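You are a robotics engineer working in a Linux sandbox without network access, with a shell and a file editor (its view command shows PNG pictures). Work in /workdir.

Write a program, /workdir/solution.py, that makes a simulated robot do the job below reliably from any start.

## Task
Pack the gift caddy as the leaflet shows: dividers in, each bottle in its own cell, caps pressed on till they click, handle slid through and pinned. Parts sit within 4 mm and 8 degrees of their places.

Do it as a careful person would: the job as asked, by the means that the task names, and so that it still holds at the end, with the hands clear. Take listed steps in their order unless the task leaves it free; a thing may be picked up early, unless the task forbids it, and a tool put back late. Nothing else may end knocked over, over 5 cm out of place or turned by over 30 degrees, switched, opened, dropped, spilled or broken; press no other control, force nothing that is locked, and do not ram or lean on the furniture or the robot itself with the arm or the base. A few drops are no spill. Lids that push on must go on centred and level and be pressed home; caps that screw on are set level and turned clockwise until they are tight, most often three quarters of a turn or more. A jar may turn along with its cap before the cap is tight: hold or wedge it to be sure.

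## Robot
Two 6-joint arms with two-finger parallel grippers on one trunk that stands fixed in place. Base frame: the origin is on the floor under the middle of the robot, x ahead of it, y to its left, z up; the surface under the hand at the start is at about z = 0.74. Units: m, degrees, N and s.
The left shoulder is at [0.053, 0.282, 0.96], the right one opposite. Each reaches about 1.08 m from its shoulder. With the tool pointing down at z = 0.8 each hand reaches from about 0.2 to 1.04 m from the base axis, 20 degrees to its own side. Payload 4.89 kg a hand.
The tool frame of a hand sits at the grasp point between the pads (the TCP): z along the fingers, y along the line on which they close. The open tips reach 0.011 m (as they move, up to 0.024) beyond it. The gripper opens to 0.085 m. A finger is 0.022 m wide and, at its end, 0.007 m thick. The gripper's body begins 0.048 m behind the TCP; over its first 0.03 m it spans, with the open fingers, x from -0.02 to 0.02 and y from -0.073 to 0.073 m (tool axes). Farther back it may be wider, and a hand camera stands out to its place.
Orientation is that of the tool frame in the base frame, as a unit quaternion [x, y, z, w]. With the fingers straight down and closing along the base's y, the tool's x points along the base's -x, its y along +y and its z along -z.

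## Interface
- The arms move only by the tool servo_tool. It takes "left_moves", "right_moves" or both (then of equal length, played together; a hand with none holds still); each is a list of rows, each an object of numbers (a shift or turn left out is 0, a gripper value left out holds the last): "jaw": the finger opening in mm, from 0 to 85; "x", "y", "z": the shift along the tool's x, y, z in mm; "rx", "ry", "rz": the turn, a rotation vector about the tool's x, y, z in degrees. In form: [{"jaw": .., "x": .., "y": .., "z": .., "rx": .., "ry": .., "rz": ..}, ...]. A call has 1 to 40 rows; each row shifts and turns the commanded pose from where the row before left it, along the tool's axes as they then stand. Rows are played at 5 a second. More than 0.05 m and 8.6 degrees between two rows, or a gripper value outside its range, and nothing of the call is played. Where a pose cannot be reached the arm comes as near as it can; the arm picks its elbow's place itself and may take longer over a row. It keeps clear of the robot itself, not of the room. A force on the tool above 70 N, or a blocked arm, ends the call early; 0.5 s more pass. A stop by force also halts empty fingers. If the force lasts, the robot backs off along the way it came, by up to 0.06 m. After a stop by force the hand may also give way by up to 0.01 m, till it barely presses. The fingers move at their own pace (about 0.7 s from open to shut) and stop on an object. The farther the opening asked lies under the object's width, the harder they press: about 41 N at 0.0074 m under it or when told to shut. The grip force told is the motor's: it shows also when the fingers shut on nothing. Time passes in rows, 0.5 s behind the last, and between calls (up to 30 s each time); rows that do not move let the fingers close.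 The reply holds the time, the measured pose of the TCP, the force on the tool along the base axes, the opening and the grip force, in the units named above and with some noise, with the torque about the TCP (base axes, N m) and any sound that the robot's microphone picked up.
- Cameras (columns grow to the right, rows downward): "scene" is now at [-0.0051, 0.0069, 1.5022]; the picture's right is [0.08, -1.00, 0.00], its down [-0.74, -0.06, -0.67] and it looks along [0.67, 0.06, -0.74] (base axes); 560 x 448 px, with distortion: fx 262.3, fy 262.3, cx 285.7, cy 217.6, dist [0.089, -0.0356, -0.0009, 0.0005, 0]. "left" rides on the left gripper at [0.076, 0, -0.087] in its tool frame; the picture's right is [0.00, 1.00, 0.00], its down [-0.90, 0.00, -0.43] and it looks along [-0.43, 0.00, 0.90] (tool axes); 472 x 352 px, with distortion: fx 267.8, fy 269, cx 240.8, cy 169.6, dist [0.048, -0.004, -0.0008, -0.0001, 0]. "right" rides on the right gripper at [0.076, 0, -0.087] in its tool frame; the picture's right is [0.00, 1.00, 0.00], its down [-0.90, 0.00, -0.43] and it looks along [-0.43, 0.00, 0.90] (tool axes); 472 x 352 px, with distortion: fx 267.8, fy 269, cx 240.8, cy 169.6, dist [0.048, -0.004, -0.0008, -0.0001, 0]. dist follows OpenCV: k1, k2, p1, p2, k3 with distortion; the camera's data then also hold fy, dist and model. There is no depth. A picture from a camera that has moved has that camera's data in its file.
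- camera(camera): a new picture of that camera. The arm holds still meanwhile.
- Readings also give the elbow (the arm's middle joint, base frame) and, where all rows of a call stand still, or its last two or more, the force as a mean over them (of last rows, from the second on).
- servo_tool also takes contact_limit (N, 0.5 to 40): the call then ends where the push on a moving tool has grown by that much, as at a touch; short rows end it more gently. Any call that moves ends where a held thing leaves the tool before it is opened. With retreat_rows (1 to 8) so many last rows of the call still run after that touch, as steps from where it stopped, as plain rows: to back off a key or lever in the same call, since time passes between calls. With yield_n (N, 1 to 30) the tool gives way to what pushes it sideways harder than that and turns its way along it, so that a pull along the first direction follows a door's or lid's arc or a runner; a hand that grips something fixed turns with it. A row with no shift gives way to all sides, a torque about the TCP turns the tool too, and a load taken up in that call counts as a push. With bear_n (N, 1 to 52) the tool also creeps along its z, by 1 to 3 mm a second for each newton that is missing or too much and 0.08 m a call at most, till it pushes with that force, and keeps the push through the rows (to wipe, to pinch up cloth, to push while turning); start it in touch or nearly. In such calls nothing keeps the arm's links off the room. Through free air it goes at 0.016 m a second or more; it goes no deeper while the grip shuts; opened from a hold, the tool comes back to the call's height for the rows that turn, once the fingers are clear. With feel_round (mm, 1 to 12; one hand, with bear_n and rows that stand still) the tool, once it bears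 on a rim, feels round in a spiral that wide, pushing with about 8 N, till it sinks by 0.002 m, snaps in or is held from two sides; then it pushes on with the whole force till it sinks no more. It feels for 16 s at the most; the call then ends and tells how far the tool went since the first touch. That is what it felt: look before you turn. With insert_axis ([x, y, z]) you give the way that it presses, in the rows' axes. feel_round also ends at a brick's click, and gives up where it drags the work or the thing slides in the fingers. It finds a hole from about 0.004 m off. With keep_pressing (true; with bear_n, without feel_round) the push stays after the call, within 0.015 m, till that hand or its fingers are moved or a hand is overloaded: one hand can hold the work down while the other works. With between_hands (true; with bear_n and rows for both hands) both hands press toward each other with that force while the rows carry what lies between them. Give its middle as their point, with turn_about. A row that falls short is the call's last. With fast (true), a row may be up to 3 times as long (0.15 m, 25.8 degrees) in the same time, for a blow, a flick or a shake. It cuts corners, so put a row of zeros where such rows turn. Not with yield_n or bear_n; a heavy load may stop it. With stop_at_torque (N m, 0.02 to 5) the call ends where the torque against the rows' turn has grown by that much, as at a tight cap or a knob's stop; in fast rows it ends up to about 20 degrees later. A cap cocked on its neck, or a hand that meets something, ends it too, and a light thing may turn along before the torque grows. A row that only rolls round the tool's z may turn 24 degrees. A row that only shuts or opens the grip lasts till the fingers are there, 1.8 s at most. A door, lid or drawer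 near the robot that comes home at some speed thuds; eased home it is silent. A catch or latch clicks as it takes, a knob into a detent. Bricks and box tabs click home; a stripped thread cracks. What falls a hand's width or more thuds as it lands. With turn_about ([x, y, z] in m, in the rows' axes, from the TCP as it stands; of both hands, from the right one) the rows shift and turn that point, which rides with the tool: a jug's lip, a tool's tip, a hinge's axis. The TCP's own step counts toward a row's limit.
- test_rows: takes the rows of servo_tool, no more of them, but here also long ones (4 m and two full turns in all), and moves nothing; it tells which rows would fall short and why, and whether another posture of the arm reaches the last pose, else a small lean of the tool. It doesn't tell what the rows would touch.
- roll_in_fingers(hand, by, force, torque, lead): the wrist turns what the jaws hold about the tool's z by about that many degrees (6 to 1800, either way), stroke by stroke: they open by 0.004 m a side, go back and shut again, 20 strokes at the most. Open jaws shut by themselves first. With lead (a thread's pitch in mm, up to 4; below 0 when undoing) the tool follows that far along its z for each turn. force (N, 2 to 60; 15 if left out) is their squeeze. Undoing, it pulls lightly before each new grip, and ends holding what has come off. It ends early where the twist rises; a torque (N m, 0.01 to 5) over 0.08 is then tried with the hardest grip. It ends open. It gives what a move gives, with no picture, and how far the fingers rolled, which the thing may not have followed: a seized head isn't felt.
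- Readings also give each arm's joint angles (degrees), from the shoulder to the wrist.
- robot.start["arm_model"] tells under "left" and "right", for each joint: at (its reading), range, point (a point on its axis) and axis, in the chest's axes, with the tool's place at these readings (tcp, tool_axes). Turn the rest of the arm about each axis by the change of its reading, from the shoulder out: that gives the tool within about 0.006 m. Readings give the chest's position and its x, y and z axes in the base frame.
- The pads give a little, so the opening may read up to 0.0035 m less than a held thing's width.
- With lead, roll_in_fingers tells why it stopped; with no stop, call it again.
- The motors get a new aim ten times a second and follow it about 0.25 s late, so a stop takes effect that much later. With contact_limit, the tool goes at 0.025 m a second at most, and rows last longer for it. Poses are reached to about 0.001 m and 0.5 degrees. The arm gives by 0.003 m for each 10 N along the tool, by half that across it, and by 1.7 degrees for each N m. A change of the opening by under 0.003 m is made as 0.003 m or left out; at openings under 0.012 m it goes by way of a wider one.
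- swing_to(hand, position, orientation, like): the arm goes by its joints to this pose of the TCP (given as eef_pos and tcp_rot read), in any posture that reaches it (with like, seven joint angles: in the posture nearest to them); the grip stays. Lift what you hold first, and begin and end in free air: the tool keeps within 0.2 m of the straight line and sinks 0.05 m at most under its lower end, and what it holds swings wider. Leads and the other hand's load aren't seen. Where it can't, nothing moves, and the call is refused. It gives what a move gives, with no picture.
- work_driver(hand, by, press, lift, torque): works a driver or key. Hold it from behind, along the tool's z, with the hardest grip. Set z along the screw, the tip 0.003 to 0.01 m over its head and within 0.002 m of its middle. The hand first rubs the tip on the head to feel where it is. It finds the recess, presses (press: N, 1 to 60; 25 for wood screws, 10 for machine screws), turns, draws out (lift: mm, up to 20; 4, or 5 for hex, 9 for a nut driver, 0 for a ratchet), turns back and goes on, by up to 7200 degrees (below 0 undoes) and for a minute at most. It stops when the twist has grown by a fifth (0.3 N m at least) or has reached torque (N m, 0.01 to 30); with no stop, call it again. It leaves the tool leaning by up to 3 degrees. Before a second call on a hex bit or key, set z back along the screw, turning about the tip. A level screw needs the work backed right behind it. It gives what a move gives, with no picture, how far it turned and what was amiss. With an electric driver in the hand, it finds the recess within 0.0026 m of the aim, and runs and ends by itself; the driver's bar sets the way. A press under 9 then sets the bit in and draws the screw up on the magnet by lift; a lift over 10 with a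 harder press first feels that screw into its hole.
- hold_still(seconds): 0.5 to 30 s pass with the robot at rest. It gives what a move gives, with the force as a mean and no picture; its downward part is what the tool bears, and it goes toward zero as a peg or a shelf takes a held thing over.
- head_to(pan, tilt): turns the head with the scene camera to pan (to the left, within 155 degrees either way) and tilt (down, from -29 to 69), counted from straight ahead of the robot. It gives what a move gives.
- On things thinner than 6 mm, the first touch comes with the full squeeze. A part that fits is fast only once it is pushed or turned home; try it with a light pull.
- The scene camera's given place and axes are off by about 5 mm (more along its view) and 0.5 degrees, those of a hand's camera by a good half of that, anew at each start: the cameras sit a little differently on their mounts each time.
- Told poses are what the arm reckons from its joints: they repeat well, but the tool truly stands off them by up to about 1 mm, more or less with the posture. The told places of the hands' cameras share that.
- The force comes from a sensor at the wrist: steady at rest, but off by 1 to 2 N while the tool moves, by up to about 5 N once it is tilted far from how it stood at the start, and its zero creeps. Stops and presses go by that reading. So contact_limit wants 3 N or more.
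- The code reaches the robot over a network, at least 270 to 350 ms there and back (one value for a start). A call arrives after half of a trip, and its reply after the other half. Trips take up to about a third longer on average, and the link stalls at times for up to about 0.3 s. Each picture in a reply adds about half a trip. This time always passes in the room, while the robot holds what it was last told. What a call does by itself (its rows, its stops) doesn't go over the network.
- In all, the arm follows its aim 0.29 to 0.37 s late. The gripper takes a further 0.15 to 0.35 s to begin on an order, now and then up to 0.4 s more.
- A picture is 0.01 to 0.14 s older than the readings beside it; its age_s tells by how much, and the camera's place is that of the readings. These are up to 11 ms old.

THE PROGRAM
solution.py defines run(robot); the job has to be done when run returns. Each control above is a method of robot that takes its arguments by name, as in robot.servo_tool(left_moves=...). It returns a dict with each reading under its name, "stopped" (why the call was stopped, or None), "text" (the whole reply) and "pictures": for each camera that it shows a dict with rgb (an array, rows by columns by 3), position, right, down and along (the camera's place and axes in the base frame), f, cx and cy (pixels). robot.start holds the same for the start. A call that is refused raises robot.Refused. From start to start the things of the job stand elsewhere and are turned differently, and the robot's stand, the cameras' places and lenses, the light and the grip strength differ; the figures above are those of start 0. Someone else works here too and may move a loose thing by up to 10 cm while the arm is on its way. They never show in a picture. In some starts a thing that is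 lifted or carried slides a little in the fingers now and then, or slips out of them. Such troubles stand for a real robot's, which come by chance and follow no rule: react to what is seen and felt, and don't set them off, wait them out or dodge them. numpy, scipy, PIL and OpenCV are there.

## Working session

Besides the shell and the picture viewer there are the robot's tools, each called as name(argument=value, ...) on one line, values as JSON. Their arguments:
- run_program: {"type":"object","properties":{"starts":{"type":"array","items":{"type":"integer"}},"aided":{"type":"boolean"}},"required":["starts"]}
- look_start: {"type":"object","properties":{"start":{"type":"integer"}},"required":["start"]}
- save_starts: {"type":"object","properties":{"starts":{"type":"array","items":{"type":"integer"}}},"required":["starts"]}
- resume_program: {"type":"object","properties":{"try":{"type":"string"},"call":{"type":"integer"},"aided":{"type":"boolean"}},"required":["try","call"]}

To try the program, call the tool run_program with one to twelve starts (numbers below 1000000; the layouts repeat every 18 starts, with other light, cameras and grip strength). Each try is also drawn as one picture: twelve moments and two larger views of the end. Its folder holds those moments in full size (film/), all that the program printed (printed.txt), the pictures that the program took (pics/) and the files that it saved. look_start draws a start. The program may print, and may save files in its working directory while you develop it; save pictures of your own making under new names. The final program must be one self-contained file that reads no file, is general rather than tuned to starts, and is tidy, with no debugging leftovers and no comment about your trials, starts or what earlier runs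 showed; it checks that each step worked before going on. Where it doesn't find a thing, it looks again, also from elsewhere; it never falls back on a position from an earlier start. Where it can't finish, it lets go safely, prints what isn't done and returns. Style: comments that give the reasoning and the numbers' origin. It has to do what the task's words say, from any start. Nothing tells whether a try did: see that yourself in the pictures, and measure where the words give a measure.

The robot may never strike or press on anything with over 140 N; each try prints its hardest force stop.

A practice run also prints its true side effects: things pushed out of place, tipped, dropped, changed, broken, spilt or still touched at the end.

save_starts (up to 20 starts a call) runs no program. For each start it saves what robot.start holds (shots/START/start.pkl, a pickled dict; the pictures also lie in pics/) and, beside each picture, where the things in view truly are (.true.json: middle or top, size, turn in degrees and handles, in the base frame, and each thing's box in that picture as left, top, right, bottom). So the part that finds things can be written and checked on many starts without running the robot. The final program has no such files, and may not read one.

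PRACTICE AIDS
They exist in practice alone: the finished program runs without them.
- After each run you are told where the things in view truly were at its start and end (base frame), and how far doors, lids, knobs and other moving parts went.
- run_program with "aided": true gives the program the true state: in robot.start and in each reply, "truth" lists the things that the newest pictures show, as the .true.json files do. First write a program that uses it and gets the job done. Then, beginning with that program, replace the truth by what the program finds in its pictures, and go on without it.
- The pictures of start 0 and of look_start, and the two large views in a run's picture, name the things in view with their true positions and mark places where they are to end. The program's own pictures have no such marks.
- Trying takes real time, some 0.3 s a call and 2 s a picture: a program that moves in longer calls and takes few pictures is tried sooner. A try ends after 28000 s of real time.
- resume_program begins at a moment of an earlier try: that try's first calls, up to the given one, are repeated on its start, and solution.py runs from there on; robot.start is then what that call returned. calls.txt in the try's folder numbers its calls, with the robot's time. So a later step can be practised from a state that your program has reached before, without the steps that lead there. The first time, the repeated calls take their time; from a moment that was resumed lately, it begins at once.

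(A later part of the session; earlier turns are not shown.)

```bash
cd /workdir && cat src/80_job.py
```

```text
# ---------------------------------------------------------------------------
# Handling the parts
# ---------------------------------------------------------------------------

class Handler(Planner):

    # -- seeing

    def see_where_it_lies(self, part, view):
        """Correct a part's place from close by; tells by how much."""
        scene, before = self.scene, part.pose
        # A divider in the rack is seen edge-on, the rack itself plainly.
        anchor = part.holder or part
        fit = scene.fit_on_table(anchor, [view], 8.0)
        if fit.share < 0.6:
            anchor.pose = None
            raise Failed(f"the {anchor.name} is not where it was")
        anchor.pose = fit.pose
        if anchor is not part:
            fit = scene.fit(part, [view], (0.5, 1.5, 0, 0, 0, 1))
            if fit.share < 0.5:
                part.put(None, None)
                raise Failed(f"the {part.name} is not in the {anchor.name}")
            part.pose = fit.pose
        return max(gap(before, part.pose))

    def caddy_in(self, view):
        # Height and tilt are left a little free: they take up the arm's own errors.
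        fit = self.scene.fit(self.scene.caddy, [view], (6, 6, 2, 0.4, 0.4, 4))
        return fit.pose if fit.share > 0.55 else None

    def views_of_caddy(self, arm, watcher):
        """A picture from each hand; the caddy in both ties the second to the first."""
        views = [arm.look()]
        pose = self.caddy_in(views[0])
        if pose is None:
            raise Failed("the caddy is not where it was")
        self.scene.caddy.pose = pose
        if watcher:
            view = watcher.look()
            view.hands.append((hand_shape(arm.jaw), arm.pose))
            seen = self.caddy_in(view)
            if seen is not None:
                view.pose = pose @ inverse(seen) @ view.pose
                views.append(view)
        return views

    def cautious_fit(self, part, views, tight, wide, start, frame=None):
        """The fit near where a part should be, unless one farther off is plainly better.

        Given much slack, one picture lets a part drift along the line of sight.
        """
        near = self.scene.fit(part, views, tight, frame)
        far = self.scene.fit(part, views, wide, frame, start)
        return far if far.share > near.share + 0.2 / len(views) else near

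    def see_load(self, arm, views):
        """Measure how the part sits in the fingers: it can shift and swing only between the pads."""
        part, pads = arm.load, arm.pose @ shift(z=reach_of_tips(arm.jaw) - 8.0)
        give = 1.0 if len(views) > 1 else 0.3
        fit = self.cautious_fit(part, views, (give, 0.3, give, 0.15, 0.15, 0.15), (3, 0.3, 6, 0.3, 6, 0.3),
                                raised(part.pose, -3.0), pads)
        if fit.share < 0.5:
            raise Failed(f"the {part.name} has shifted in the fingers")
        part.pose = fit.pose
        note("    hold vs grip", six(arm.hold @ arm.grip.pose))  #dev

    # -- taking and leaving

    def grasp(self, arm, part, grip):
        """Look at a part from close above, then take it and lift it clear."""
        self.make_room(arm)
        for _ in range(3):
            self.travel(arm, raised(part.pose @ grip.pose, self.HOVER), jaw=grip.width + self.OPENING)
            if self.see_where_it_lies(part, arm.look()) < 4.0:
                break
        tool = part.pose @ grip.pose
        arm.move(raised(tool, 32.0))
        if arm.feel([tool], 10.0):
            raise Failed(f"the fingers met something beside the {part.name}")
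        arm.set_jaw(0.0)
        note("  grasp", six(inverse(tool) @ arm.pose), "w", round(arm.width, 1), arm.force)  #dev
        # The pads give, so the opening may read up to 3.5 mm less than the width.
        if not max(grip.width - 4.0, 0.5 * grip.width) < arm.width < grip.width + 2.0:
            arm.set_jaw(grip.width + self.OPENING)
            raise Failed(f"the fingers missed the {part.name}")
        # The pads centre the part between them; along them it stays as it stood.
        miss = (inverse(tool) @ arm.pose)[:3, 3]
        arm.load, arm.grip = part, grip
        part.holder, part.local = arm, shift(-miss[0], 0.0, -miss[2]) @ inverse(grip.pose)
        # Even the full caddy weighs less than this limit.
        if arm.feel([raised(arm.pose, 25.0)], 18.0):
            self.release(arm, None, None)
            raise Failed(f"the {part.name} is caught on something")

    def release(self, arm, holder, pose):
        part, arm.load = arm.load, None
        part.put(holder, pose)
        arm.set_jaw(arm.grip.width + part.kind.play)

    def put_down(self, arm, pose):
        self.travel(arm, raised(pose, 20.0) @ inverse(arm.hold))
        # If the picture is of no help, the touch will do.
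        with contextlib.suppress(Failed):
            self.see_load(arm, [arm.look()])
        arm.feel([raised(pose, height) @ inverse(arm.hold) for height in (10.0, -3.0)], 4.0, 2.0)
        note("  down", six(inverse(pose) @ arm.load.pose), arm.force)  #dev
        self.release(arm, None, pose)
        arm.move(raised(arm.pose, self.HOVER))

    def places_near(self, part, trouble=lambda x, y: 0.0):
        x0, y0 = part.pose[:2, 3]
        return itertools.islice(self.scene.free_places(
            part, part.kind.rest, lambda x, y, yaw: math.hypot(x - x0, y - y0) + trouble(x, y)), 1500)

    def relocate(self, part, good, places=None):
        """Carry a part to the nearest place that is `good` and that a hand can manage."""
        carrier = self.carriers(part)
        for goal in places or self.places_near(part):
            way = good(goal) and carrier(goal)
            if way:
                arm, grip, part.pose, goal = way
                note("relocate", part.name, goal[:2, 3], round(heading(goal)), arm.name)  #dev
                self.grasp(arm, part, grip)
                self.put_down(arm, goal)
                self.see_where_it_lies(part, arm.look())
                return
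        raise Failed(f"the {part.name} cannot be brought to a better place")

    def set_aside(self, arm):
        """Put the load on the table, away from the caddy: someone may have moved that by 100 mm."""
        part, caddy = arm.load, self.scene.caddy
        obstacles, berth = self.scene.obstacles(part), 0.0 if part is caddy else 300.0
        x0, y0 = caddy.pose[:2, 3]
        for goal in self.places_near(part, lambda x, y: 4.0 * max(berth - math.hypot(x - x0, y - y0), 0.0)):
            room, goal = self.best_pick(arm, part, goal, arm.grip, obstacles)
            if room > 8.0 and self.route(arm, raised(goal, 20.0) @ inverse(arm.hold)):
                note("set aside", part.name, goal[:2, 3], round(heading(goal)), arm.name)  #dev
                self.put_down(arm, goal)
                return
        raise Failed(f"there is no place for the {part.name}")

    def settle_caddy(self):
        """Unless the hands have room round the caddy as it stands, bring it to where they have."""
        scene = self.scene
        if scene.caddy.pose is None:
            raise Failed("the caddy is not to be seen")
        if self.serves(scene.caddy.pose, {}):
            return
        station, in_the_way = self.choose_station()
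        for part in list(in_the_way):
            self.relocate(part, lambda pose: apart((CADDY, station), (part.kind.shape, pose)) > 40.0
                          and self.serves(station, {**in_the_way, part: pose}))
            del in_the_way[part]
        self.relocate(scene.caddy, lambda pose: True, [station])

    # -- packing

    def post_watcher(self, arm, part, grip):
        """Bring the other hand's camera round to the side, if it is needed and has room."""
        watcher = self.other(arm)
        if part.kind.watched:
            for pose in itertools.islice(self.lookouts(arm, part, grip), 6):
                with contextlib.suppress(Failed):
                    self.travel(watcher, pose, 85.0)
                    return watcher
            self.park(watcher)
        return None

    def align(self, arm, watcher):
        """Look at the load and at what takes it; gives the tool's poses on the way in."""
        part, scene = arm.load, self.scene
        views = self.views_of_caddy(arm, watcher)
        if part.base is not scene.caddy:
            fit = scene.fit(part.base, views, (2, 2, 0.5, 0, 0, 0))
            # If hardly any of it is in sight, it is where it was measured when it went in.
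            if fit.expected > 25:
                if fit.share < 0.5:
                    raise Failed(f"the {part.base.name} is not in its place")
                part.base.pose = fit.pose
        self.see_load(arm, views)
        note("  off", six(inverse(part.base.pose @ part.seat) @ part.pose))  #dev
        tools = [pose @ inverse(arm.hold) for pose in part.way_in(part.seat)]
        obstacles = scene.obstacles(part)
        if min(obstacles.gap(hand_shape(arm.jaw), tool) for tool in tools) < 0.0:
            raise Failed(f"the hand has no room to put the {part.name} in")
        return tools

    def push_home(self, arm, tools, search):
        """Slide the load from the gate through its entry; tells whether it got in."""
        part = arm.load
        inward = unit((tools[-1] - tools[-2])[:3, 3])
        tools = tools[:-1] + [shift(*(part.kind.beyond * inward)) @ tools[-1]]
        # Slowly where it enters and where it ends, so that a stop comes in time.
        steps = [3.0] + [2.0] * (len(tools) - 3) + [5.0, 2.0]
        poses = [pose for a, b, step in zip([arm.pose] + tools, tools, steps) for pose in line(a, b, step)]
        for _ in range(5):
            before = part.short_by
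            stopped = arm.play(poses, contact_limit=part.kind.push)
            note("  end", six(inverse(part.base.pose @ part.seat) @ part.pose), arm.force)  #dev
            if not stopped or part.short_by < 3.0:
                return True
            poses = poses[min(range(len(poses)), key=lambda k: sum(gap(poses[k], arm.pose))):]
            # A mere graze lets it go on at the next push.
            if part.short_by > before - 1.5:
                if not search:
                    break
                search, start = False, arm.pose
                arm.play([arm.pose] * 2, bear_n=10.0, feel_round=4.0,
                         insert_axis=(inward @ arm.pose[:3, :3]).tolist())
                moved = (arm.pose - start)[:3, 3]
                poses = [shift(*(moved - inward * (moved @ inward))) @ pose for pose in poses
                         if (pose - arm.pose)[:3, 3] @ inward > 0.0] or [arm.pose]
                note("  felt", moved)  #dev
        return part.short_by < part.kind.enough

    def back_out(self, arm, tools):
        """Take the load out the way it came, so gently that the caddy (3.5 N) stays down."""
        for _ in range(3):
            nearest = min(range(len(tools)), key=lambda k: sum(gap(tools[k], arm.pose)))
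            if not arm.feel(tools[max(nearest - 1, 1):0:-1], 4.0):
                arm.move(tools[0])
                return
        part = arm.load
        self.release(arm, None, None)
        raise Failed(f"the {part.name} is stuck")

    def insert(self, arm, watcher):
        part, kind = arm.load, arm.load.kind
        gate = len(kind.way) - 1
        for attempt in range(4):
            tools = self.align(arm, watcher)
            arm.move(*tools[:2])
            try:
                if not arm.feel(tools[2:gate + 1], 8.0):
                    # At the gate a cap hides the bottle's mouth, and a second look adds nothing.
                    if kind is not CAP_KIND:
                        tools = self.align(arm, watcher)
                    # What has to find a round hole may feel for it, once looking alone has failed.
                    if self.push_home(arm, tools[gate:], attempt > 0 and kind in (CAP_KIND, PIN_KIND)):
                        self.release(arm, part.base, part.base.pose @ part.seat)
                        arm.move(shift(*(-4.0 * part.pose[:3, :3] @ kind.inward)) @ raised(arm.pose, self.HOVER))
                        return
            finally:
                if arm.load:
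                    self.back_out(arm, tools)
        raise Failed(f"the {part.name} does not go in")

    def see_seated(self, arm, part, watcher):
        """Measure a part that has been let go in its place; tells how far it stands proud."""
        views, inward = self.views_of_caddy(arm, watcher), part.kind.inward
        part.pose = part.base.pose @ part.seat
        reach = part.kind.enough / 2.0 + 2.0
        fit = self.cautious_fit(part, views, (2, 2, 2, 0, 0, 0), np.r_[2.0 + reach * np.abs(inward), 0, 0, 0],
                                part.pose @ shift(*(-reach * inward)))
        if fit.share < 0.5:
            part.put(None, None)
            raise Failed(f"the {part.name} is not in its place")
        part.pose = fit.pose
        note("  seated", part.name, six(inverse(part.base.pose @ part.seat) @ part.pose))  #dev
        return part.short_by

    def press(self, arm, part, force):
        """Press a part home with the shut fingertips: in the grip the pads slide from 25 N on."""
        inward, crown = part.pose[:3, :3] @ part.kind.inward, place(part.pose, part.kind.crown)
        # The hand keeps the attitude in which it brought the part, as that has room.
        above, tips = arm.pose, place(arm.pose, np.r_[pad(0.0, -1), pad(0.0, 1)])
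        tips = tips[tips[:, 2] < tips[:, 2].min() + 8.0]
        foremost = tips[tips @ inward > (tips @ inward).max() - 1.0].mean(0)

        def at(depth):
            return shift(*(crown - foremost + depth * inward)) @ above

        arm.move(at(-40.0), jaw=0.0)
        arm.move(at(-8.0))
        rest = arm.force
        arm.feel([at(max(part.short_by, 0.0) + 4.0)], min(force, 8.0), 2.0)
        # The arm gives, so that each of these steps adds only some 4 to 8 N.
        for _ in range(14):
            pushed = (rest - arm.force) @ inward
            note("  press", round((arm.pose - at(0))[:3, 3] @ inward, 1), arm.force, arm.clicked)  #dev
            if arm.clicked or force <= 8.0 or pushed > force:
                break
            arm.feel([shift(*(2.5 * inward)) @ arm.pose], 20.0, 1.5)
        arm.move(at(-20.0), above)


# ---------------------------------------------------------------------------
# The job
# ---------------------------------------------------------------------------

class Packer(Handler):

    ATTEMPTS = 6

    def bring(self, part):
        """Take a part and put it in; gives the hand that did it and the one that watches."""
        plan = self.plan(part, part.pose)
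        if plan is None:
            # The full caddy weighs 13 N and is hard to hold, so it is moved only at need.
            if self.roomiest_seat(part)[0] <= 2.0:
                self.settle_caddy()
            if self.plan(part, part.pose) is None:
                self.relocate(part, lambda pose: self.plan(part, pose, 6.0))
            plan = self.plan(part, part.pose)
        if plan is None:
            raise Failed(f"no hand can pack the {part.name}")
        arm, grip, part.pose, part.seat = plan
        self.grasp(arm, part, grip)
        part.tried = True
        self.travel(arm, part.way_in(part.seat)[0] @ inverse(arm.hold))
        watcher = self.post_watcher(arm, part, grip)
        self.insert(arm, watcher)
        return arm, watcher

    def revisit(self, part):
        """Go back over a part that is in its place already, but has not been checked or pressed."""
        _, seat, arm, grip = self.roomiest_seat(part)
        if seat is None:
            raise Failed(f"no hand can reach the {part.name}")
        part.seat = seat
        self.make_room(arm)
        self.travel(arm, raised(part.way_in(seat)[-1] @ grip.pose, self.HOVER), grip.width + part.kind.play)
        return arm, self.post_watcher(arm, part, grip)

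    def pack(self, part):
        for thing in (part.base, part):
            if thing.pose is None:
                raise Failed(f"the {thing.name} is not to be seen")
        arm, watcher = self.revisit(part) if part.holder is part.base else self.bring(part)
        proud = self.see_seated(arm, part, watcher)
        if part.kind is CAP_KIND:
            # Push fits take up to 45 N.
            self.press(arm, part, 52.0)
            if not any(arm.clicked for arm in self.arms):
                raise Failed("a cap does not click")
        else:
            if proud > 1.5 and part.kind.crown:
                self.press(arm, part, part.kind.push)
                proud = self.see_seated(arm, part, watcher)
            # The job allows 4 mm; a little is kept back for the measurement.
            if proud > 3.5:
                raise Failed(f"the {part.name} is not right home")
        part.done = True

    def clear_hands(self):
        """Put down what is held and take both hands out of the way."""
        for arm in self.arms:
            if not self.route(arm, self.parking(arm)):
                arm.feel([raised(arm.pose, self.HOVER)], 8.0)
        for arm in self.arms:
            if arm.load:
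                self.make_room(arm)
                self.set_aside(arm)
        self.make_room(self.arms[0])
        self.park(self.arms[0])

    def persist(self, step):
        """Do a step; after each setback, look at everything anew and try again."""
        for arm in self.arms:
            arm.clicked = False
        for self.setbacks in range(self.ATTEMPTS):
            try:
                if self.setbacks:
                    self.clear_hands()
                    self.survey()
                return step()
            except (Failed, self.robot.Refused) as trouble:
                print(f"Setback: {trouble}.")
                note("TROUBLE", trouble)  #dev
                dev_look(self)  #dev
        raise Failed(f"a step failed {self.ATTEMPTS} times")

    def steps(self):
        packing = [functools.partial(self.pack, part) for part in self.scene.parts if part.base]
        return [self.survey, self.settle_caddy] + packing + [self.clear_hands]


def run(robot):
    packer = Packer(robot)
    try:
        for step in packer.steps():
            checkpoint(packer)  #dev
            packer.persist(step)
    except Failed as trouble:
        print(f"Giving up, as {trouble}.")
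        with contextlib.suppress(Failed, robot.Refused):
            packer.clear_hands()
    undone = [part.name for part in packer.scene.parts if part.base and not part.done]
    print("Not packed: " + ", ".join(undone) + "." if undone else "The caddy is packed.")
```

```bash
cd /workdir && cat src/10_geometry.py src/20_arm.py src/25_shapes.py
```

```text
import contextlib
import dataclasses
import functools
import itertools
import math

import cv2
import numpy as np
from scipy import ndimage
from scipy.linalg import block_diag
from scipy.optimize import linear_sum_assignment
from scipy.spatial import ConvexHull
from scipy.spatial.distance import cdist
from scipy.spatial.transform import Rotation

# ---------------------------------------------------------------------------
# Frames.  Lengths are in mm and angles in degrees throughout; a pose is a
# 4 x 4 matrix.
# ---------------------------------------------------------------------------

TABLE = 740.0  # height of the table top, from the robot's data sheet


def shift(x=0.0, y=0.0, z=0.0):
    pose = np.eye(4)
    pose[:3, 3] = x, y, z
    return pose


def turn(x=0.0, y=0.0, z=0.0):
    """The pose that turns by this rotation vector."""
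    pose = np.eye(4)
    pose[:3, :3] = cv2.Rodrigues(np.radians([x, y, z], dtype=float))[0]
    return pose


def nudge(six):
    """The pose of a shift (first three numbers) and a turn (last three)."""
    return shift(*six[:3]) @ turn(*six[3:])


def inverse(pose):
    return np.linalg.inv(pose)


def place(pose, points):
    return np.asarray(points, float) @ pose[:3, :3].T + pose[:3, 3]


def rotvec(pose):
    return Rotation.from_matrix(pose[:3, :3]).as_rotvec(degrees=True)


def gap(a, b):
    """How far two poses lie apart: (distance, angle)."""
    step = inverse(a) @ b
    return np.linalg.norm(step[:3, 3]), np.linalg.norm(rotvec(step))


def heading(pose):
    return math.degrees(math.atan2(pose[1, 0], pose[0, 0]))


def wrap(angle):
    return (angle + 180.0) % 360.0 - 180.0


def unit(vectors):
    return vectors / np.maximum(np.linalg.norm(vectors, axis=-1, keepdims=True), 1e-9)


def on_table(x, y, yaw=0.0, height=0.0):
    return shift(x, y, TABLE + height) @ turn(z=yaw)


def raised(pose, height):
    return shift(z=height) @ pose


def pointing_down(yaw=0.0, lean=0.0):
    """Tool attitude: fingers down, the camera on the side opposite to `yaw`.

    A positive lean swings the hand about its closing line so that the camera
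    rises and comes over the fingertips.
    """
    return turn(z=yaw) @ turn(y=180.0 + lean)


def mean_pose(poses):
    pose = shift(*np.mean(poses, axis=0)[:3, 3])
    pose[:3, :3] = Rotation.from_matrix(np.array(poses)[:, :3, :3]).mean().as_matrix()
    return pose


class Failed(Exception):
    """A step that did not work; the text says which and why."""


# ---------------------------------------------------------------------------
# The arms
# ---------------------------------------------------------------------------

class Kinematics:
    """Reach of one arm, from the joint axes that the robot tells at the start."""

    def __init__(self, start, name):
        model = start["arm_model"][name]
        chest = shift(*np.multiply(start["chest position"], 1000.0))
        chest[:3, :3] = np.transpose(start["chest axes"])
        # One of the seven listed joints is a placeholder without an axis.
        self.used = [i for i, axis in enumerate(model["axis"]) if any(axis)]
        self.zero = np.array(model["at"])[self.used]
        self.axes = unit(np.array(model["axis"])[self.used]) @ chest[:3, :3].T
        self.points = place(chest, np.array(model["point"])[self.used] * 1000.0)
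        tool = shift(*np.multiply(model["tcp"], 1000.0))
        tool[:3, :3] = Rotation.from_matrix(np.transpose(model["tool_axes"])).as_matrix()
        self.tool = chest @ tool
        self.low, self.high = np.array(model["range"])[self.used].T
        # Stay clear of the stretched elbow and of the straight wrist, where a
        # small move of the tool needs a large one of the joints.
        self.low[2] = 8.0
        self.low[4], self.high[4] = 15.0, 165.0

    def forward(self, joints):
        pose, axes, points = np.eye(4), [], []
        for axis, point, angle in zip(self.axes, self.points, joints - self.zero):
            axes.append(pose[:3, :3] @ axis)
            points.append(place(pose, point))
            step = turn(*(axis * angle))
            step[:3, 3] = point - step[:3, :3] @ point
            pose = pose @ step
        return pose @ self.tool, np.array(axes), np.array(points)

    def solve(self, goal, joints):
        """Joint angles near `joints` that put the tool at `goal`, or None."""
        joints = np.array(joints, float)
        for _ in range(30):
            pose, axes, points = self.forward(joints)
            # A turn counts as the way that it moves a point 200 mm off.
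            spin = cv2.Rodrigues(goal[:3, :3] @ pose[:3, :3].T)[0].ravel()
            error = np.r_[goal[:3, 3] - pose[:3, 3], 200.0 * spin]
            if np.linalg.norm(error) < 0.5:
                return joints
            jacobian = np.r_[np.cross(axes, pose[:3, 3] - points).T, 200.0 * axes.T]
            step = np.linalg.solve(jacobian.T @ jacobian + 25.0 * np.eye(6), jacobian.T @ error)
            joints += np.degrees(step) * min(1.0, 0.5 / np.abs(step).max())
            joints[2] = max(joints[2], 2.0)
        return None

    def posture(self, goal):
        """Joint angles for the tool at `goal`, elbow up as at the start, or None."""
        roll = swing_and_roll(self.tool, goal)[1]
        joints = self.solve(goal @ turn(z=-roll), self.zero)
        if joints is not None:
            joints[5] = wrap(joints[5] + roll * np.sign(self.axes[5] @ self.tool[:3, 2]))
        return joints

    def margin(self, joints):
        """Degrees to the nearest joint limit (below 0: out of reach)."""
        return -90.0 if joints is None else min((joints - self.low).min(), (self.high - joints).min())

    def spine(self, joints):
        """Points along the middle of the arm, the wrist's eight last, and then of the hand."""
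        tool, axes, points = self.forward(joints)
        # The upper arm runs beside the forearm's plane.
        elbow = points[2] + axes[1] * ((points[1] - points[2]) @ axes[1])
        # The wrist's last two axes meet 238 mm behind the TCP.
        corner, flange, tip = place(tool, [(0, 0, -238), (0, 0, -180), (0, 0, 0)])
        links = [np.linspace(a, b, count) for a, b, count in (
            (points[1], elbow, 8), (points[2], points[3], 8), (points[3], points[4], 4), (points[4], corner, 4))]
        return np.concatenate(links), np.linspace(flange, tip, 5)


def swing_and_roll(a, b):
    """Split the turn from a to b: a swing of the z axis, and a roll about it."""
    cross = np.cross(a[:3, 2], b[:3, 2])
    swing = unit(cross) * math.degrees(math.atan2(np.linalg.norm(cross), a[:3, 2] @ b[:3, 2]))
    return swing, heading(inverse(turn(*swing) @ a) @ b)


def line(a, b, step, long_way=False):
    """Poses from a straight to b, `step` apart (a degree counts 4 mm), slower at both ends."""
    swing, roll = swing_and_roll(a, b)
    if long_way:
        roll -= math.copysign(360.0, roll)
    way = b[:3, 3] - a[:3, 3]
    length = max(np.linalg.norm(way), 4.0 * math.hypot(np.linalg.norm(swing), roll))
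    count = max(math.ceil(length / step), 1)
    shares = np.minimum((np.arange(count + 1) + 0.5) / count, 1.0)
    return [shift(*(a[:3, 3] + share * way)) @ turn(*(swing * share)) @ shift(*-a[:3, 3]) @ a
            @ turn(z=roll * share) for share in shares]


def rows_through(start, poses):
    """Rows of servo_tool that lead from `start` through these poses."""
    rows = []
    for pose in poses:
        step = inverse(start) @ pose
        values = np.r_[step[:3, 3], rotvec(step)]
        rows.append(dict(zip(("x", "y", "z", "rx", "ry", "rz"), map(float, values))))
        start = pose
    return rows


# ---------------------------------------------------------------------------
# Shapes.  The sizes were measured on close-up pictures of the parts.
# ---------------------------------------------------------------------------

class Shape:
    """A body made of convex solids, each given by its corners."""

    def __init__(self, *solids, spacing=2.0, opacity=1.0):
        self.solids = [np.array(corners, float) for corners in solids]
        self.hulls = [ConvexHull(corners) for corners in self.solids]
        self.planes = [np.unique(hull.equations.round(6), axis=0) for hull in self.hulls]
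        self.corners = np.concatenate(self.solids + [np.zeros((0, 3))])
        self.spacing, self.opacity = spacing, opacity

    def distance(self, points, skip=None):
        """How far points lie outside the body (a little too short near its corners)."""
        return np.min([(points @ planes[:, :3].T + planes[:, 3]).max(1)
                       for k, planes in enumerate(self.planes) if k != skip]
                      + [np.full(len(points), np.inf)], axis=0)

    def hides(self, eye, points, margin):
        """Which points lie behind the body, grown by `margin`, as seen from `eye`."""
        hidden = np.zeros(len(points), bool)
        for planes in self.planes:
            height = planes[:, :3] @ eye + planes[:, 3] - margin
            slope = (points - eye) @ planes[:, :3].T
            crossing = -height / np.where(slope == 0.0, 1e-9, slope)
            enters = np.where(slope < 0.0, crossing, 0.0).max(1)
            leaves = np.where(slope >= 0.0, crossing, 1.0).min(1)
            hidden |= np.maximum(enters, 0.0) < np.minimum(leaves, 1.0)
        return hidden

    def bounds(self):
        """The corners of the box round it, the lowest first and the highest last."""
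        return np.array(box(*zip(self.corners.min(0), self.corners.max(0))))

    def edges(self):
        """Points along the edges: place, direction and the two faces' normals."""
        found = []
        for k, hull in enumerate(self.hulls):
            rows = []
            for face, (corners, neighbours) in enumerate(zip(hull.simplices, hull.neighbors)):
                for corner, other in enumerate(neighbours):
                    first, second = hull.equations[[face, other], :3]
                    if other > face and first @ second < 1.0 - 1e-6:
                        a, b = hull.points[np.delete(corners, corner)]
                        count = math.ceil(np.linalg.norm(b - a) / self.spacing)
                        rows += [(a + (b - a) * (i + 0.5) / count, unit(b - a), first, second)
                                 for i in range(count)]
            rows = np.array(rows)
            # Where two solids join there is no edge to be seen.
            found.append(rows[self.distance(rows[:, 0], skip=k) > 0.2])
        return np.concatenate(found)

    def skin(self):
        """Points some 6 mm apart on the body, for measuring clearance."""
        points = np.r_[self.corners, self.edges[:, 0]]
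        low, high = points.min(0), points.max(0)
        grid = np.stack(np.meshgrid(*[np.linspace(a, b, int((b - a) / 8.0) + 2)
                                      for a, b in zip(low, high)]), -1).reshape(-1, 3)
        points = np.r_[points, grid[np.abs(self.distance(grid) + 2.0) < 2.1]]
        return points[np.unique(np.round(points / 6.0), axis=0, return_index=True)[1]]


def apart(first, second):
    """The gap between two bodies, each a (shape, pose)."""
    return first[0].distance(place(inverse(first[1]) @ second[1], second[0].skin)).min()


def box(xs, ys, zs):
    return list(itertools.product(xs, ys, zs))


def slab(outline, axis, span):
    """A flat outline, drawn out along `axis` (0, 1 or 2) over `span`."""
    return [np.insert(np.array(corner, float), axis, end) for corner in outline for end in span]


def lathe(*profile, sides=48):
    """A round solid about z through these (radius, z) pairs."""
    angles = np.linspace(0.0, 2.0 * np.pi, sides, endpoint=False)
    return [(r * np.cos(a), r * np.sin(a), z) for r, z in profile for a in angles]


def mirrored(outline):
    return [(side * u, v) for u, v in outline for side in (-1, 1)]


# The caddy stands on its origin, with the gables along x and the label on -y.
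FLOOR, RIM, GABLE_IN, GABLE_OUT, GABLE_TOP, HOLE = 8.0, 58.0, 68.0, 78.0, 170.0, 152.0
CADDY = Shape(
    box((-68, 68), (-44.5, 44.5), (0, FLOOR)),
    *[box((-68, 68), (side * 44.5, side * 50.5), (0, RIM)) for side in (-1, 1)],
    *[slab(outline, 0, (end * GABLE_IN, end * GABLE_OUT)) for end in (-1, 1) for outline in (
        mirrored([(50.5, 0), (50.5, 66), (20, 143.4)]),
        itertools.product((8.6, 20), (143.4, 160.6)),
        itertools.product((-8.6, -20), (143.4, 160.6)),
        mirrored([(20, 160.6), (20, 162), (17.5, 167), (12, GABLE_TOP)]))],
    spacing=3.0)

# Dividers stand on their origin and run along x.
DIVIDER_HEIGHT = 50.0
LONG_DIVIDER = Shape(
    box((-67, 67), (-2, 2), (0, 25)),
    *[box(xs, (-2, 2), (25, DIVIDER_HEIGHT)) for xs in ((-67, -25.5), (-20.5, 20.5), (25.5, 67))],
    spacing=1.5)
SHORT_DIVIDER = Shape(
    box((-44, 44), (-2, 2), (25, DIVIDER_HEIGHT)),
    *[box(xs, (-2, 2), (0, 25)) for xs in ((-44, -2.5), (2.5, 44))],
    spacing=1.5)

# The rack lies along x; its dividers stand 35 mm apart, the long one on +y.
RACK = Shape(box((-100, 100), (-58, 58), (0, 20)), spacing=4.0)

BOTTLE_HEIGHT = 124.0
# The foot is clear glass and hardly shows; the rims of the label and the foil do.
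BOTTLE = Shape(lathe((17, 0), (19.6, 11), (19.6, 76), (9, 100)), lathe((20, 11), (20, 72.5)),
               lathe((8.8, 100), (8.8, 119)), lathe((9.1, 119), (9.1, 121.8), (7.8, BOTTLE_HEIGHT)),
               opacity=0.6)
CAP_HEIGHT = 20.0
CAP = Shape(lathe((12.5, 0), (12.5, CAP_HEIGHT)), spacing=1.5)

# The handle's origin is its middle; its tip points along +x.
HANDLE = Shape(box((-100, -77), (-16, 16), (-8, 8)),
               box((-77, 92.5), (-8, 8), (-8, 8)) + box((100,), (-5, 5), (-5, 5)))
PIN_HOLE = 84.5

# The pin's origin is its middle; its tip points along +x.
PIN = Shape(*[place(turn(y=90.0), lathe(*profile, sides=32)) for profile in (
    ((9, -26), (9, -11)), ((5, -11), (5, 4)), ((3, 4), (3, 22), (1.2, 26)))], spacing=1.0)


def reach_of_tips(jaw):
    """How far the fingertips reach past the TCP: 11 mm open, on 57 mm long links."""
    return 11.0 + math.sqrt(57.0 ** 2 - (jaw / 2 - 5.0) ** 2) - math.sqrt(57.0 ** 2 - 37.5 ** 2)


def pad(jaw, side):
    tip = reach_of_tips(jaw)
    corner = [(7.5 + 3.5 * math.cos(a), tip - 3.5 + 3.5 * math.sin(a)) for a in np.linspace(0, np.pi / 2, 4)]
    return slab(mirrored(corner + [(11, tip - 37.5)]), 1, (side * jaw / 2, side * (jaw / 2 + 7.0)))


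@functools.lru_cache(maxsize=None)
def finger_shape(jaw):
    """The moving parts of a hand at this opening, in its tool frame."""
    half, tip = jaw / 2.0, reach_of_tips(jaw)
    knuckle = 63.0 + min(jaw, 60.0) / 6.0
    solids = []
    for side in (-1, 1):
        link = [(half, tip - 38), (half + 15, tip - 38), (half + 33, tip - 46),
                (knuckle, -62), (knuckle, -80), (8, -85)]
        solids += [pad(jaw, side),
                   box((-8, 8), (side * (half + 7), side * (half + 13.5)), (tip - 38, tip - 6)),
                   [(x, side * y, z) for y, z in link for x in np.array([-1, 1]) * (14 if z > -40 else 19.5)]]
    return Shape(*solids, spacing=6.0)


@functools.lru_cache(maxsize=None)
def hand_shape(jaw):
    """A whole hand: fingers, palm, wrist, camera, its bracket and the box opposite."""
    return Shape(*finger_shape(jaw).solids,
                 slab(mirrored([(12, -48), (42, -82), (38, -105)]), 0, (-19.5, 19.5)),
                 lathe((38, -100), (38, -195), sides=12),
                 lathe((58, -195), (58, -300), sides=12),
                 slab([(62, -94), (82, -84), (100, -102), (78, -120)], 1, (-16, 16)),
                 slab([(36, -112), (36, -130), (72, -104), (72, -116)], 1, (-8, 8)),
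                 box((-57, -28), (-18, 18), (-125, -83)), spacing=6.0)
```

```bash
cd /workdir && cat src/30_camera.py src/40_survey.py src/50_hands.py
```

```text
# ---------------------------------------------------------------------------
# Pictures
# ---------------------------------------------------------------------------

TABLE_COLOUR = np.array([120.0, 142.0, 160.0])  # the table's blue under neutral light
GAMMA = 2.2


def ramp(values, zero, one):
    return np.clip((values - zero) / (one - zero), 0.0, 1.0)


def sample(image, pixels):
    """Values of an image at these pixels, which may have any leading shape."""
    flat = pixels.reshape(-1, 2).astype(np.float32)
    padded = np.resize(flat, (-(-len(flat) // 1024), 1024, 2))
    values = cv2.remap(image, padded, None, cv2.INTER_LINEAR, borderMode=cv2.BORDER_REPLICATE)
    return values.reshape(-1, *image.shape[2:])[:len(flat)].reshape(pixels.shape[:-1] + image.shape[2:])


def told_pose(picture):
    pose = shift(*np.multiply(picture["position"], 1000.0))
    axes = np.transpose([picture["right"], picture["down"], picture["along"]])
    pose[:3, :3] = Rotation.from_matrix(axes).as_matrix()
    return pose


class View:
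    """One picture, taken from `pose`.  `hands` lists the (shape, pose) of the hands."""

    def __init__(self, picture, pose, gains=(1.0, 1.0, 1.0), hands=()):
        self.rgb = picture["rgb"]
        self.colour = (self.rgb * np.array(gains)).astype(np.float32)
        self.light = (self.colour / 255.0) ** GAMMA
        self.pose = pose
        self.hands = list(hands)
        self.matrix = np.array([[picture["f"], 0.0, picture["cx"]],
                                [0.0, picture.get("fy", picture["f"]), picture["cy"]],
                                [0.0, 0.0, 1.0]])
        self.dist = np.array(picture.get("dist", np.zeros(5)), float)

    @property
    def eye(self):
        return self.pose[:3, 3]

    def project(self, points):
        """Pixels of base-frame points; those behind the camera go far outside."""
        local = (np.asarray(points, float) - self.eye) @ self.pose[:3, :3]
        depth = np.maximum(local[..., 2], 1.0)
        x, y = local[..., 0] / depth, local[..., 1] / depth
        k1, k2, p1, p2, k3 = self.dist
        r2 = np.minimum(x * x + y * y, 2.0)
        gain = 1.0 + r2 * (k1 + r2 * (k2 + r2 * k3))
        u = x * gain + 2 * p1 * x * y + p2 * (r2 + 2 * x * x)
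        v = y * gain + 2 * p2 * x * y + p1 * (r2 + 2 * y * y)
        pixels = np.stack([u, v], -1) * self.matrix[[0, 1], [0, 1]] + self.matrix[:2, 2]
        return np.where(local[..., 2:] > 1.0, np.clip(pixels, -2e3, 2e3), -2e3)

    def covers(self, pixels, border=3.0):
        size = np.array(self.rgb.shape[1::-1]) - 1.0
        return ((pixels > border) & (pixels < size - border)).all(-1)

    def sees(self, points, others=()):
        """Which points are in the picture and not behind a hand or one of `others`."""
        seen = self.covers(self.project(points))
        for shape, pose in self.hands + list(others):
            back = inverse(pose)
            seen[seen] = ~shape.hides(place(back, self.eye), place(back, points[seen]), 1.0)
        return seen

    def table(self):
        """For each pixel, from 0 to 1, how much it looks like the table, lit or shaded."""
        logs = np.log((cv2.GaussianBlur(self.colour, (0, 0), 0.7) + 2.0) / TABLE_COLOUR)
        red, green, blue = np.moveaxis(logs, -1, 0)
        # The bare table stays within -0.1 and +0.15 of its mean blueness; white
        # paper lies at -0.29 and the vinegar's blue label beyond +0.8.
        return (ramp(blue - red, -0.21, -0.13) * ramp(blue - red, 0.55, 0.35)
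                * ramp(np.abs(green - (red + blue) / 2), 0.14, 0.08)
                * ramp(green, -1.15, -0.85)).astype(np.float32)

    def clear(self):
        """1 for each pixel that no hand covers, else 0."""
        mask = np.ones(self.rgb.shape[:2], np.float32)
        for shape, pose in self.hands:
            for corners in shape.solids:
                pixels = self.project(place(pose, corners))
                pixels = pixels[np.abs(pixels).max(1) < 2e3]
                if len(pixels) > 2 and self.covers(pixels, -60.0).any():
                    cv2.fillConvexPoly(mask, cv2.convexHull(np.rint(pixels).astype(np.int32)), 0.0)
        return cv2.erode(mask, np.ones((5, 5)))


def white_balance(views):
    """Gains for red, green and blue that give the table its known colour."""
    spots = np.array(box(range(550, 900, 10), range(-300, 500, 10), (TABLE,)))
    colours = []
    for view in views:
        pixels = view.project(spots)
        colours.append(sample(view.rgb, pixels[view.covers(pixels)]))
    colours = np.concatenate(colours).astype(float)
    colours = colours[colours.sum(1) > 200.0]
    # The table is the bluest thing that covers much of this patch.
    blueness = colours[:, 2] / (colours[:, 0] + 1.0)
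    return TABLE_COLOUR / np.median(colours[blueness > 0.85 * np.percentile(blueness, 75)], axis=0)


class Outline:
    """The edges of a shape that a view should show, and the picture across them."""

    STEP = 0.25  # pixels between the samples across an edge

    def __init__(self, shape, pose, view, others, reach, moves):
        points, along, first, second = np.moveaxis(shape.edges, 1, 0)
        eye = place(inverse(pose), view.eye)
        sight = unit(eye - points)
        facing = np.array([(first * sight).sum(1), (second * sight).sum(1)])
        rim = (facing.min(0) <= 0.0) & (facing.max(0) > 0.0)
        crease = (facing.min(0) > 0.1) & ((first * second).sum(1) < 0.6)
        keep = np.flatnonzero(rim | crease)
        keep = keep[~shape.hides(eye, points[keep] + 0.5 * sight[keep], -0.05)]
        keep = keep[view.sees(place(pose, points[keep]), others)]
        self.view, self.points, self.rim = view, points[keep], rim[keep]
        self.pixels = view.project(place(pose, self.points))
        tangent = unit(view.project(place(pose, self.points + 0.1 * along[keep])) - self.pixels)
        outward = view.project(place(pose, self.points + 0.1 * (first + second)[keep])) - self.pixels
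        self.normal = tangent[:, ::-1] * (1.0, -1.0)
        self.normal *= np.where((self.normal * outward).sum(1) < 0.0, -1.0, 1.0)[:, None]
        # Pixels that each edge point goes outward with each of the small `moves`.
        self.slopes = np.transpose([self.moved(pose @ move) for move in moves])
        if len(keep):
            self._read(tangent, reach, shape.opacity)

    def moved(self, pose):
        return ((self.view.project(place(pose, self.points)) - self.pixels) * self.normal).sum(1)

    def _read(self, tangent, reach, opacity):
        self.offsets = np.arange(-reach, reach + self.STEP / 2, self.STEP)
        across = self.pixels[:, None] + self.offsets[:, None] * self.normal[:, None]
        # The lens blurs light, not pixel values: in light an edge is steepest
        # at its true place, however soft the picture is.
        light = np.mean([sample(self.view.light, across + side * tangent[:, None])
                         for side in (-0.8, 0.0, 0.8)], axis=0)
        change = ndimage.gaussian_filter1d(light, 0.7 / self.STEP, axis=1, order=1, mode="nearest")
        self.contrast = np.linalg.norm(change, axis=2) / self.STEP
        levels = 255.0 * self.contrast / (GAMMA * (light.mean(2) + 0.003) ** (1.0 - 1.0 / GAMMA))
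        # No part has the table's colour, so it can only lie outside a rim, or behind glass.
        inside = opacity * sample(self.view.table, across - 2.0 * self.normal[:, None])
        outside = opacity * sample(self.view.table, across + 2.0 * self.normal[:, None])
        fits = (1.0 - inside) * np.where(self.rim[:, None], 0.7 + 0.3 * outside, 0.7 * (1.0 - outside))
        middle = self.contrast[:, 1:-1]
        peak = np.pad((middle > self.contrast[:, :-2]) & (middle >= self.contrast[:, 2:]), ((0, 0), (1, 1)))
        # Grain and wood figure change by up to 3 levels a pixel, edges by 8 and more.
        self.strength = peak * fits * ramp(levels, 2.0, 12.0)

    def nearest(self, expected, within):
        """Where the picture's best edge near `expected` lies, and how sure it is."""
        score = self.strength * np.exp(-0.5 * ((self.offsets - expected[:, None]) / within) ** 2)
        rows, best = np.arange(len(score)), np.clip(score.argmax(1), 1, len(self.offsets) - 2)
        a, b, c = (self.contrast[rows, best + k] for k in (-1, 0, 1))
        vertex = np.clip(0.5 * (a - c) / np.minimum(a - 2.0 * b + c, -1e-6), -0.5, 0.5)
        return self.offsets[best] + vertex * self.STEP, self.strength[rows, best]


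class Fit:
    """A shape laid onto its edges in one or more views.

    `slack` tells how far it may be shifted along and turned about each of its own
    axes, or those of `frame` (0: not at all).  `share` is the part of the expected
    edges that were found, `count` their number, `spread` the doubt that remains.
    """

    def __init__(self, shape, pose, views, slack, others=(), frame=None):
        frame = np.eye(4) if frame is None else inverse(pose) @ frame
        back = inverse(frame)
        self.pose, self.share, self.count = pose, 0.0, 0
        self.slack = np.array(slack, float)
        self.spread = self.slack.copy()
        moves = [frame @ nudge(step) @ back for step in 0.001 * np.diag(self.slack)]
        for searching in (True, False, False):
            outlines = [Outline(shape, self.pose, view, others, 40.0 if searching else 5.0, moves)
                        for view in views]
            self.outlines = [outline for outline in outlines if len(outline.points)]
            self.expected = sum(len(outline.points) for outline in self.outlines)
            if self.expected < 12:
                self.share, self.count = 0.0, 0
                return
            for outline in self.outlines:
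                outline.slopes *= 1000.0
            slopes = np.concatenate([outline.slopes for outline in self.outlines])
            gone = back @ inverse(pose) @ self.pose @ frame
            step = self._search(slopes) if searching else self._refine(slopes, gone)
            self.pose = self.pose @ frame @ nudge(step * self.slack) @ back

    def _search(self, slopes):
        """Try poses all over the slack, then ever closer round the best one."""
        strength = np.concatenate([outline.strength for outline in self.outlines])
        some = np.linspace(0, len(slopes) - 1, min(len(slopes), 400)).astype(int)
        slopes, strength = slopes[some], strength[some]
        free = np.count_nonzero(self.slack)
        trials = np.random.default_rng(0).uniform(-1.0, 1.0, (2500, 6)) * (self.slack > 0)
        best, span, middle = np.zeros(6), 1.0, strength.shape[1] // 2
        for _ in range(4):
            pitch = span * np.sqrt((slopes ** 2).sum(1).mean()) / len(trials) ** (1.0 / free)
            width = max(0.7, pitch) / Outline.STEP
            soft = ndimage.gaussian_filter1d(strength, width, axis=1, mode="constant") * width * 2.5
            steps = np.clip(np.r_[[best], best + span * trials], -1.0, 1.0)
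            columns = np.clip(np.rint(steps @ slopes.T / Outline.STEP).astype(int) + middle, 0, 2 * middle)
            best = steps[np.minimum(soft, 1.0)[np.arange(len(some)), columns].sum(1).argmax()]
            span *= 0.45
        return best

    def _refine(self, slopes, gone):
        """Least squares on the nearest edges; stray ones lose their weight."""
        # Glare makes a thing look up to 0.4 pixels thicker or thinner all round.
        # Each view gets an unknown for that, or it would be read as distance.
        slopes = np.c_[slopes, block_diag(*[0.4 * outline.rim[:, None] for outline in self.outlines])]
        step, prior = np.zeros((2, slopes.shape[1]))
        prior[:6] = np.r_[gone[:3, 3], rotvec(gone)] / np.maximum(self.slack, 1e-9) * (self.slack > 0)
        ends = np.cumsum([len(outline.points) for outline in self.outlines])
        for within in (1.5, 1.0, 0.7, 0.7):
            found, sure = np.concatenate([outline.nearest(expected, within) for outline, expected
                                          in zip(self.outlines, np.split(slopes @ step, ends))], axis=1)
            miss = found - slopes @ step
            weight = sure * np.maximum(1.0 - (miss / (2.0 * within)) ** 2, 0.0) ** 2
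            # What the picture leaves open stays near the first guess.
            normal = slopes.T @ (weight[:, None] * slopes) + np.eye(len(step))
            step = np.linalg.solve(normal, slopes.T @ (weight * found) - prior)
        self.hits = (np.abs(found - slopes @ step) < 1.0) & (sure > 0.1)
        self.share, self.count = self.hits.mean(), int(self.hits.sum())
        self.spread = np.sqrt(np.diag(np.linalg.inv(normal)))[:6] * self.slack
        return step[:6]


def find_mount(pictures, told):
    """Where a hand camera truly sits in its tool frame, from pictures with the jaws open.

    The told place is some millimetres off.  The fingers are the one thing that
    stands still in these pictures, so their mean shows them on a smooth ground.
    """
    edges = []
    for side in (-1, 1):
        for a, b in (((-10.75, 42.55, -23), (-10.75, 42.55, 5)),    # the rubber's far edge
                     ((-7, 42.55, 11), (6.5, 42.55, 11)),           # its tip
                     ((11, 44.3, -25), (11, 44.3, 5)),              # between rubber and grey plate
                     ((11, 49.3, -25), (11, 49.3, -4)),             # the plate's back
                     ((11, 44.8, -26.2), (11, 48.6, -26.2))):       # and its root
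            a, b = np.multiply((a, b), (1, side, 1))
            edges += [(point, unit(b - a), (0.6, 0, -0.8), (-0.6, 0, 0.8))
                      for point in np.linspace(a, b, int(np.linalg.norm(b - a)) + 2)]
    marks = Shape()
    marks.edges = np.array(edges)
    view = View(dict(pictures[0], rgb=np.mean([picture["rgb"] for picture in pictures], axis=0)), told)
    view.table = np.zeros(view.rgb.shape[:2], np.float32)
    fit = Fit(marks, np.eye(4), [view], (11, 11, 14, 1.5, 1.5, 1.5))
    if fit.share < 0.8:
        raise Failed("a hand camera does not see its own fingers")
    return inverse(fit.pose) @ told


# ---------------------------------------------------------------------------
# Finding the things on the table
# ---------------------------------------------------------------------------

class Survey:
    """What stands on the table, carved out of several views.

    A spot is empty if the bare table is seen through it from somewhere.  What no
    view carves away is solid, or was not seen.
    """

    CELL = 3.0
    CORNER = np.array([330.0, -540.0])  # the mapped patch covers what the hands can reach
    SIZE = (280, 430)
    LEVELS = (3.0, 9.0, 45.0, 110.0, 160.0)

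    def __init__(self, views):
        self.views = views
        self.spots = self.CORNER + self.CELL * np.moveaxis(np.indices(self.SIZE), 0, -1)
        self.solid = {}
        # Glints and the rims of the blue label have the table's colour too, but in
        # thin streaks.  They are wiped out, or they would bore through the bottles.
        bares = [cv2.erode(cv2.morphologyEx(view.table * view.clear, cv2.MORPH_OPEN, np.ones((5, 5))),
                           np.ones((2, 2))) for view in views]
        for level in self.LEVELS:
            points = np.dstack([self.spots, np.full(self.SIZE, TABLE + level)])
            empty = np.zeros(self.SIZE, np.float32)
            for view, bare in zip(views, bares):
                pixels = view.project(points)
                empty += sample(bare, pixels + 0.5) * view.covers(pixels)
            self.solid[level] = ramp(empty, min(1.6, 0.4 * len(views)), 0.3).astype(np.float32)

    def best_views(self, pose, others):
        """The five nearest views in which nothing hides this place."""
        views = [view for view in self.views if view.sees(pose[None, :3, 3], others)[0]]
        return sorted(views, key=lambda view: np.linalg.norm(view.eye - pose[:3, 3]))[:5]

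    @classmethod
    def cells(cls, points):
        return np.rint((points[..., :2] - cls.CORNER) / cls.CELL).astype(np.int32)

    @classmethod
    def footprint(cls, shape, pose, margin=0.0):
        """The cells under a shape, and within `margin` of them."""
        outline = cv2.convexHull(cls.cells(place(pose, shape.corners))[:, ::-1].copy())
        mask = cv2.fillConvexPoly(np.zeros(cls.SIZE, np.uint8), outline, 1)
        return cv2.dilate(mask, np.ones((3, 3)), iterations=round(margin / cls.CELL)) > 0

    def top(self, taken):
        """The cells that are table top: seen bare, or under or just behind a known thing."""
        bare = self.solid[self.LEVELS[0]] < 0.5
        for shape, pose in taken:
            bare |= self.footprint(shape, pose, 9.0)
        return ndimage.binary_fill_holes(ndimage.binary_opening(bare, iterations=3))

    def candidates(self, shape, rest, yaws, count, taken=()):
        """The likeliest poses of a shape lying as `rest`: solid inside, empty round it."""
        corners = place(rest, shape.corners)
        half = int(np.hypot(*corners[:, :2].T).max() / self.CELL) + 6
        patch = self.CELL * (np.moveaxis(np.indices((2 * half + 1,) * 2), 0, -1) - half)
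        masks = []
        for level in self.LEVELS:
            points = np.dstack([patch, np.full(patch.shape[:2], level)]).reshape(-1, 3)
            distance = shape.distance(place(inverse(rest), points)).reshape(patch.shape[:2])
            inside = ndimage.binary_fill_holes(distance < 0.0)
            if inside.any():
                masks.append((level, inside, ~inside & (distance > 3.0) & (distance < 12.0)))
        best, best_yaw = np.full(self.SIZE, -1.0), np.zeros(self.SIZE)
        for yaw in yaws:
            spin = cv2.getRotationMatrix2D((half, half), yaw, 1.0)
            score = 0.0
            for level, inside, ring in masks:
                kernel = (inside / inside.sum() - ring / ring.sum()).astype(np.float32)
                score += cv2.filter2D(self.solid[level], -1, cv2.warpAffine(kernel, spin, kernel.shape))
            best_yaw[score / len(masks) > best] = yaw
            best = np.maximum(best, score / len(masks))
        for other, pose in taken:
            best[self.footprint(other, pose, 3.0)] = -1.0
        peaks = np.argwhere((best == ndimage.maximum_filter(best, 7)) & (best > 0.25))
        peaks = sorted(map(tuple, peaks), key=lambda cell: -best[cell])[:count]
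        return [(best[cell], on_table(*self.spots[cell], best_yaw[cell]) @ rest) for cell in peaks]

    def backdrop(self, taken):
        """Points on the large things at the back of the table: leaflet, carton, board."""
        solid = (self.solid[self.LEVELS[0]] > 0.5) & (self.spots[..., 0] > 750.0)
        for shape, pose in taken:
            solid[self.footprint(shape, pose, 12.0)] = False
        # What stays unseen behind a bottle is narrower than 70 mm.
        disc = cv2.getStructuringElement(cv2.MORPH_ELLIPSE, (23, 23))
        points, below = [np.zeros((0, 3))], 0.0
        for level, top in zip(self.LEVELS[1:], self.LEVELS[2:] + (310.0,)):
            solid &= self.solid[level] > 0.5
            solid = cv2.morphologyEx(solid.astype(np.uint8), cv2.MORPH_OPEN, disc) > 0
            rim = self.spots[solid & ~ndimage.binary_erosion(solid, border_value=1)][::3]
            points += [np.c_[rim, np.full(len(rim), TABLE + z)] for z in np.arange(below, top, 12.0)]
            below = top
        return np.concatenate(points)


# ---------------------------------------------------------------------------
# The hands
# ---------------------------------------------------------------------------

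class Arm:
    """One arm with its hand and camera."""

    STRIDE = 60.0  # mm a row through free air

    def __init__(self, robot, name):
        self.robot, self.name = robot, name
        self.side = 1.0 if name == "left" else -1.0
        self.kinematics = Kinematics(robot.start, name)
        self.load = None  # the part in the fingers
        self.grip = None  # how it was taken
        self.clicked = False
        self.told_mount = self.mount = self.gains = None
        self.read(robot.start)

    def read(self, reply):
        self.pose = shift(*np.multiply(reply[self.name + "_eef_pos"], 1000.0))
        self.pose[:3, :3] = Rotation.from_quat(reply[self.name + "_tcp_rot"]).as_matrix()
        self.joints = np.array(reply[self.name + "_joint angles"])[self.kinematics.used]
        self.width = reply[self.name + "_grip_width"] * 1000.0
        self.force = np.array(reply[self.name + "_wrist_force"])
        self.clicked |= any(sound in str(reply.get("heard")) for sound in ("snap", "click"))

    @property
    def hold(self):
        """The load's pose in the tool frame."""
        return self.load.local

    def play(self, poses, jaw=None, **options):
        """Run through these poses; tells why the call was stopped, or None.

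        The rows count from the measured pose, so errors do not add up.
        """
        rows = rows_through(self.pose, poses)
        if jaw is not None:
            rows[0]["jaw"] = float(np.clip(jaw, 0.0, 85.0))
        for first in range(0, len(rows), 40):
            reply = self.robot.servo_tool(**{self.name + "_moves": rows[first:first + 40]}, **options)
            self.read(reply)
            note("   stop", self.name, reply["stopped"][:75], self.force) if reply["stopped"] else 0  #dev
            if self.load and self.width < 0.5 * self.grip.width:
                part, self.load = self.load, None
                part.put(None, None)
                raise Failed(f"the {part.name} slipped out of the fingers")
            if reply["stopped"]:
                return reply["stopped"]
            if "out of reach" in reply["text"] and gap(self.pose, poses[:first + 40][-1])[0] > 5.0:
                raise Failed(f"the {self.name} arm fell short")
        return None

    def move(self, *goals, jaw=None):
        """Go straight from goal to goal, where nothing should be in the way."""
        legs = [line(a, b, 40.0) for a, b in zip((self.pose,) + goals, goals)]
        self.follow(legs, jaw)

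    def follow(self, legs, jaw=None):
        # A row at rest after each leg keeps the arm from cutting the corner.
        stopped = self.play([pose for leg in legs for pose in leg + leg[-1:]], jaw, fast=True)
        if stopped:
            raise Failed(f"the {self.name} hand was stopped: {stopped}")

    def feel(self, goals, limit, step=5.0):
        """Go slowly through these goals; tells whether the push grew by `limit` on the way."""
        legs = [line(a, b, step) for a, b in zip([self.pose] + goals, goals)]
        return bool(self.play([pose for leg in legs for pose in leg], contact_limit=limit))

    def set_jaw(self, jaw):
        self.play([self.pose], jaw)

    def snap(self):
        return self.robot.camera(camera=self.name)["pictures"][self.name]

    def calibrate(self, shots):
        """Learn the camera's mount and colours from (tool pose, picture) pairs, jaws open."""
        pictures = [picture for _, picture in shots]
        self.told_mount = mean_pose([inverse(pose) @ told_pose(picture) for pose, picture in shots])
        self.mount = find_mount(pictures, self.told_mount)
        self.gains = white_balance([View(picture, told_pose(picture)) for picture in pictures])

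    def view(self, picture):
        # The picture tells the tool's attitude with more digits than the readings.
        tool = told_pose(picture) @ inverse(self.told_mount)
        return tool, View(picture, tool @ self.mount, self.gains, [(finger_shape(self.jaw), tool)])

    def look(self):
        self.pose, view = self.view(self.snap())
        return view

    @property
    def jaw(self):
        return min(max(round(self.width), 0), 85)
```

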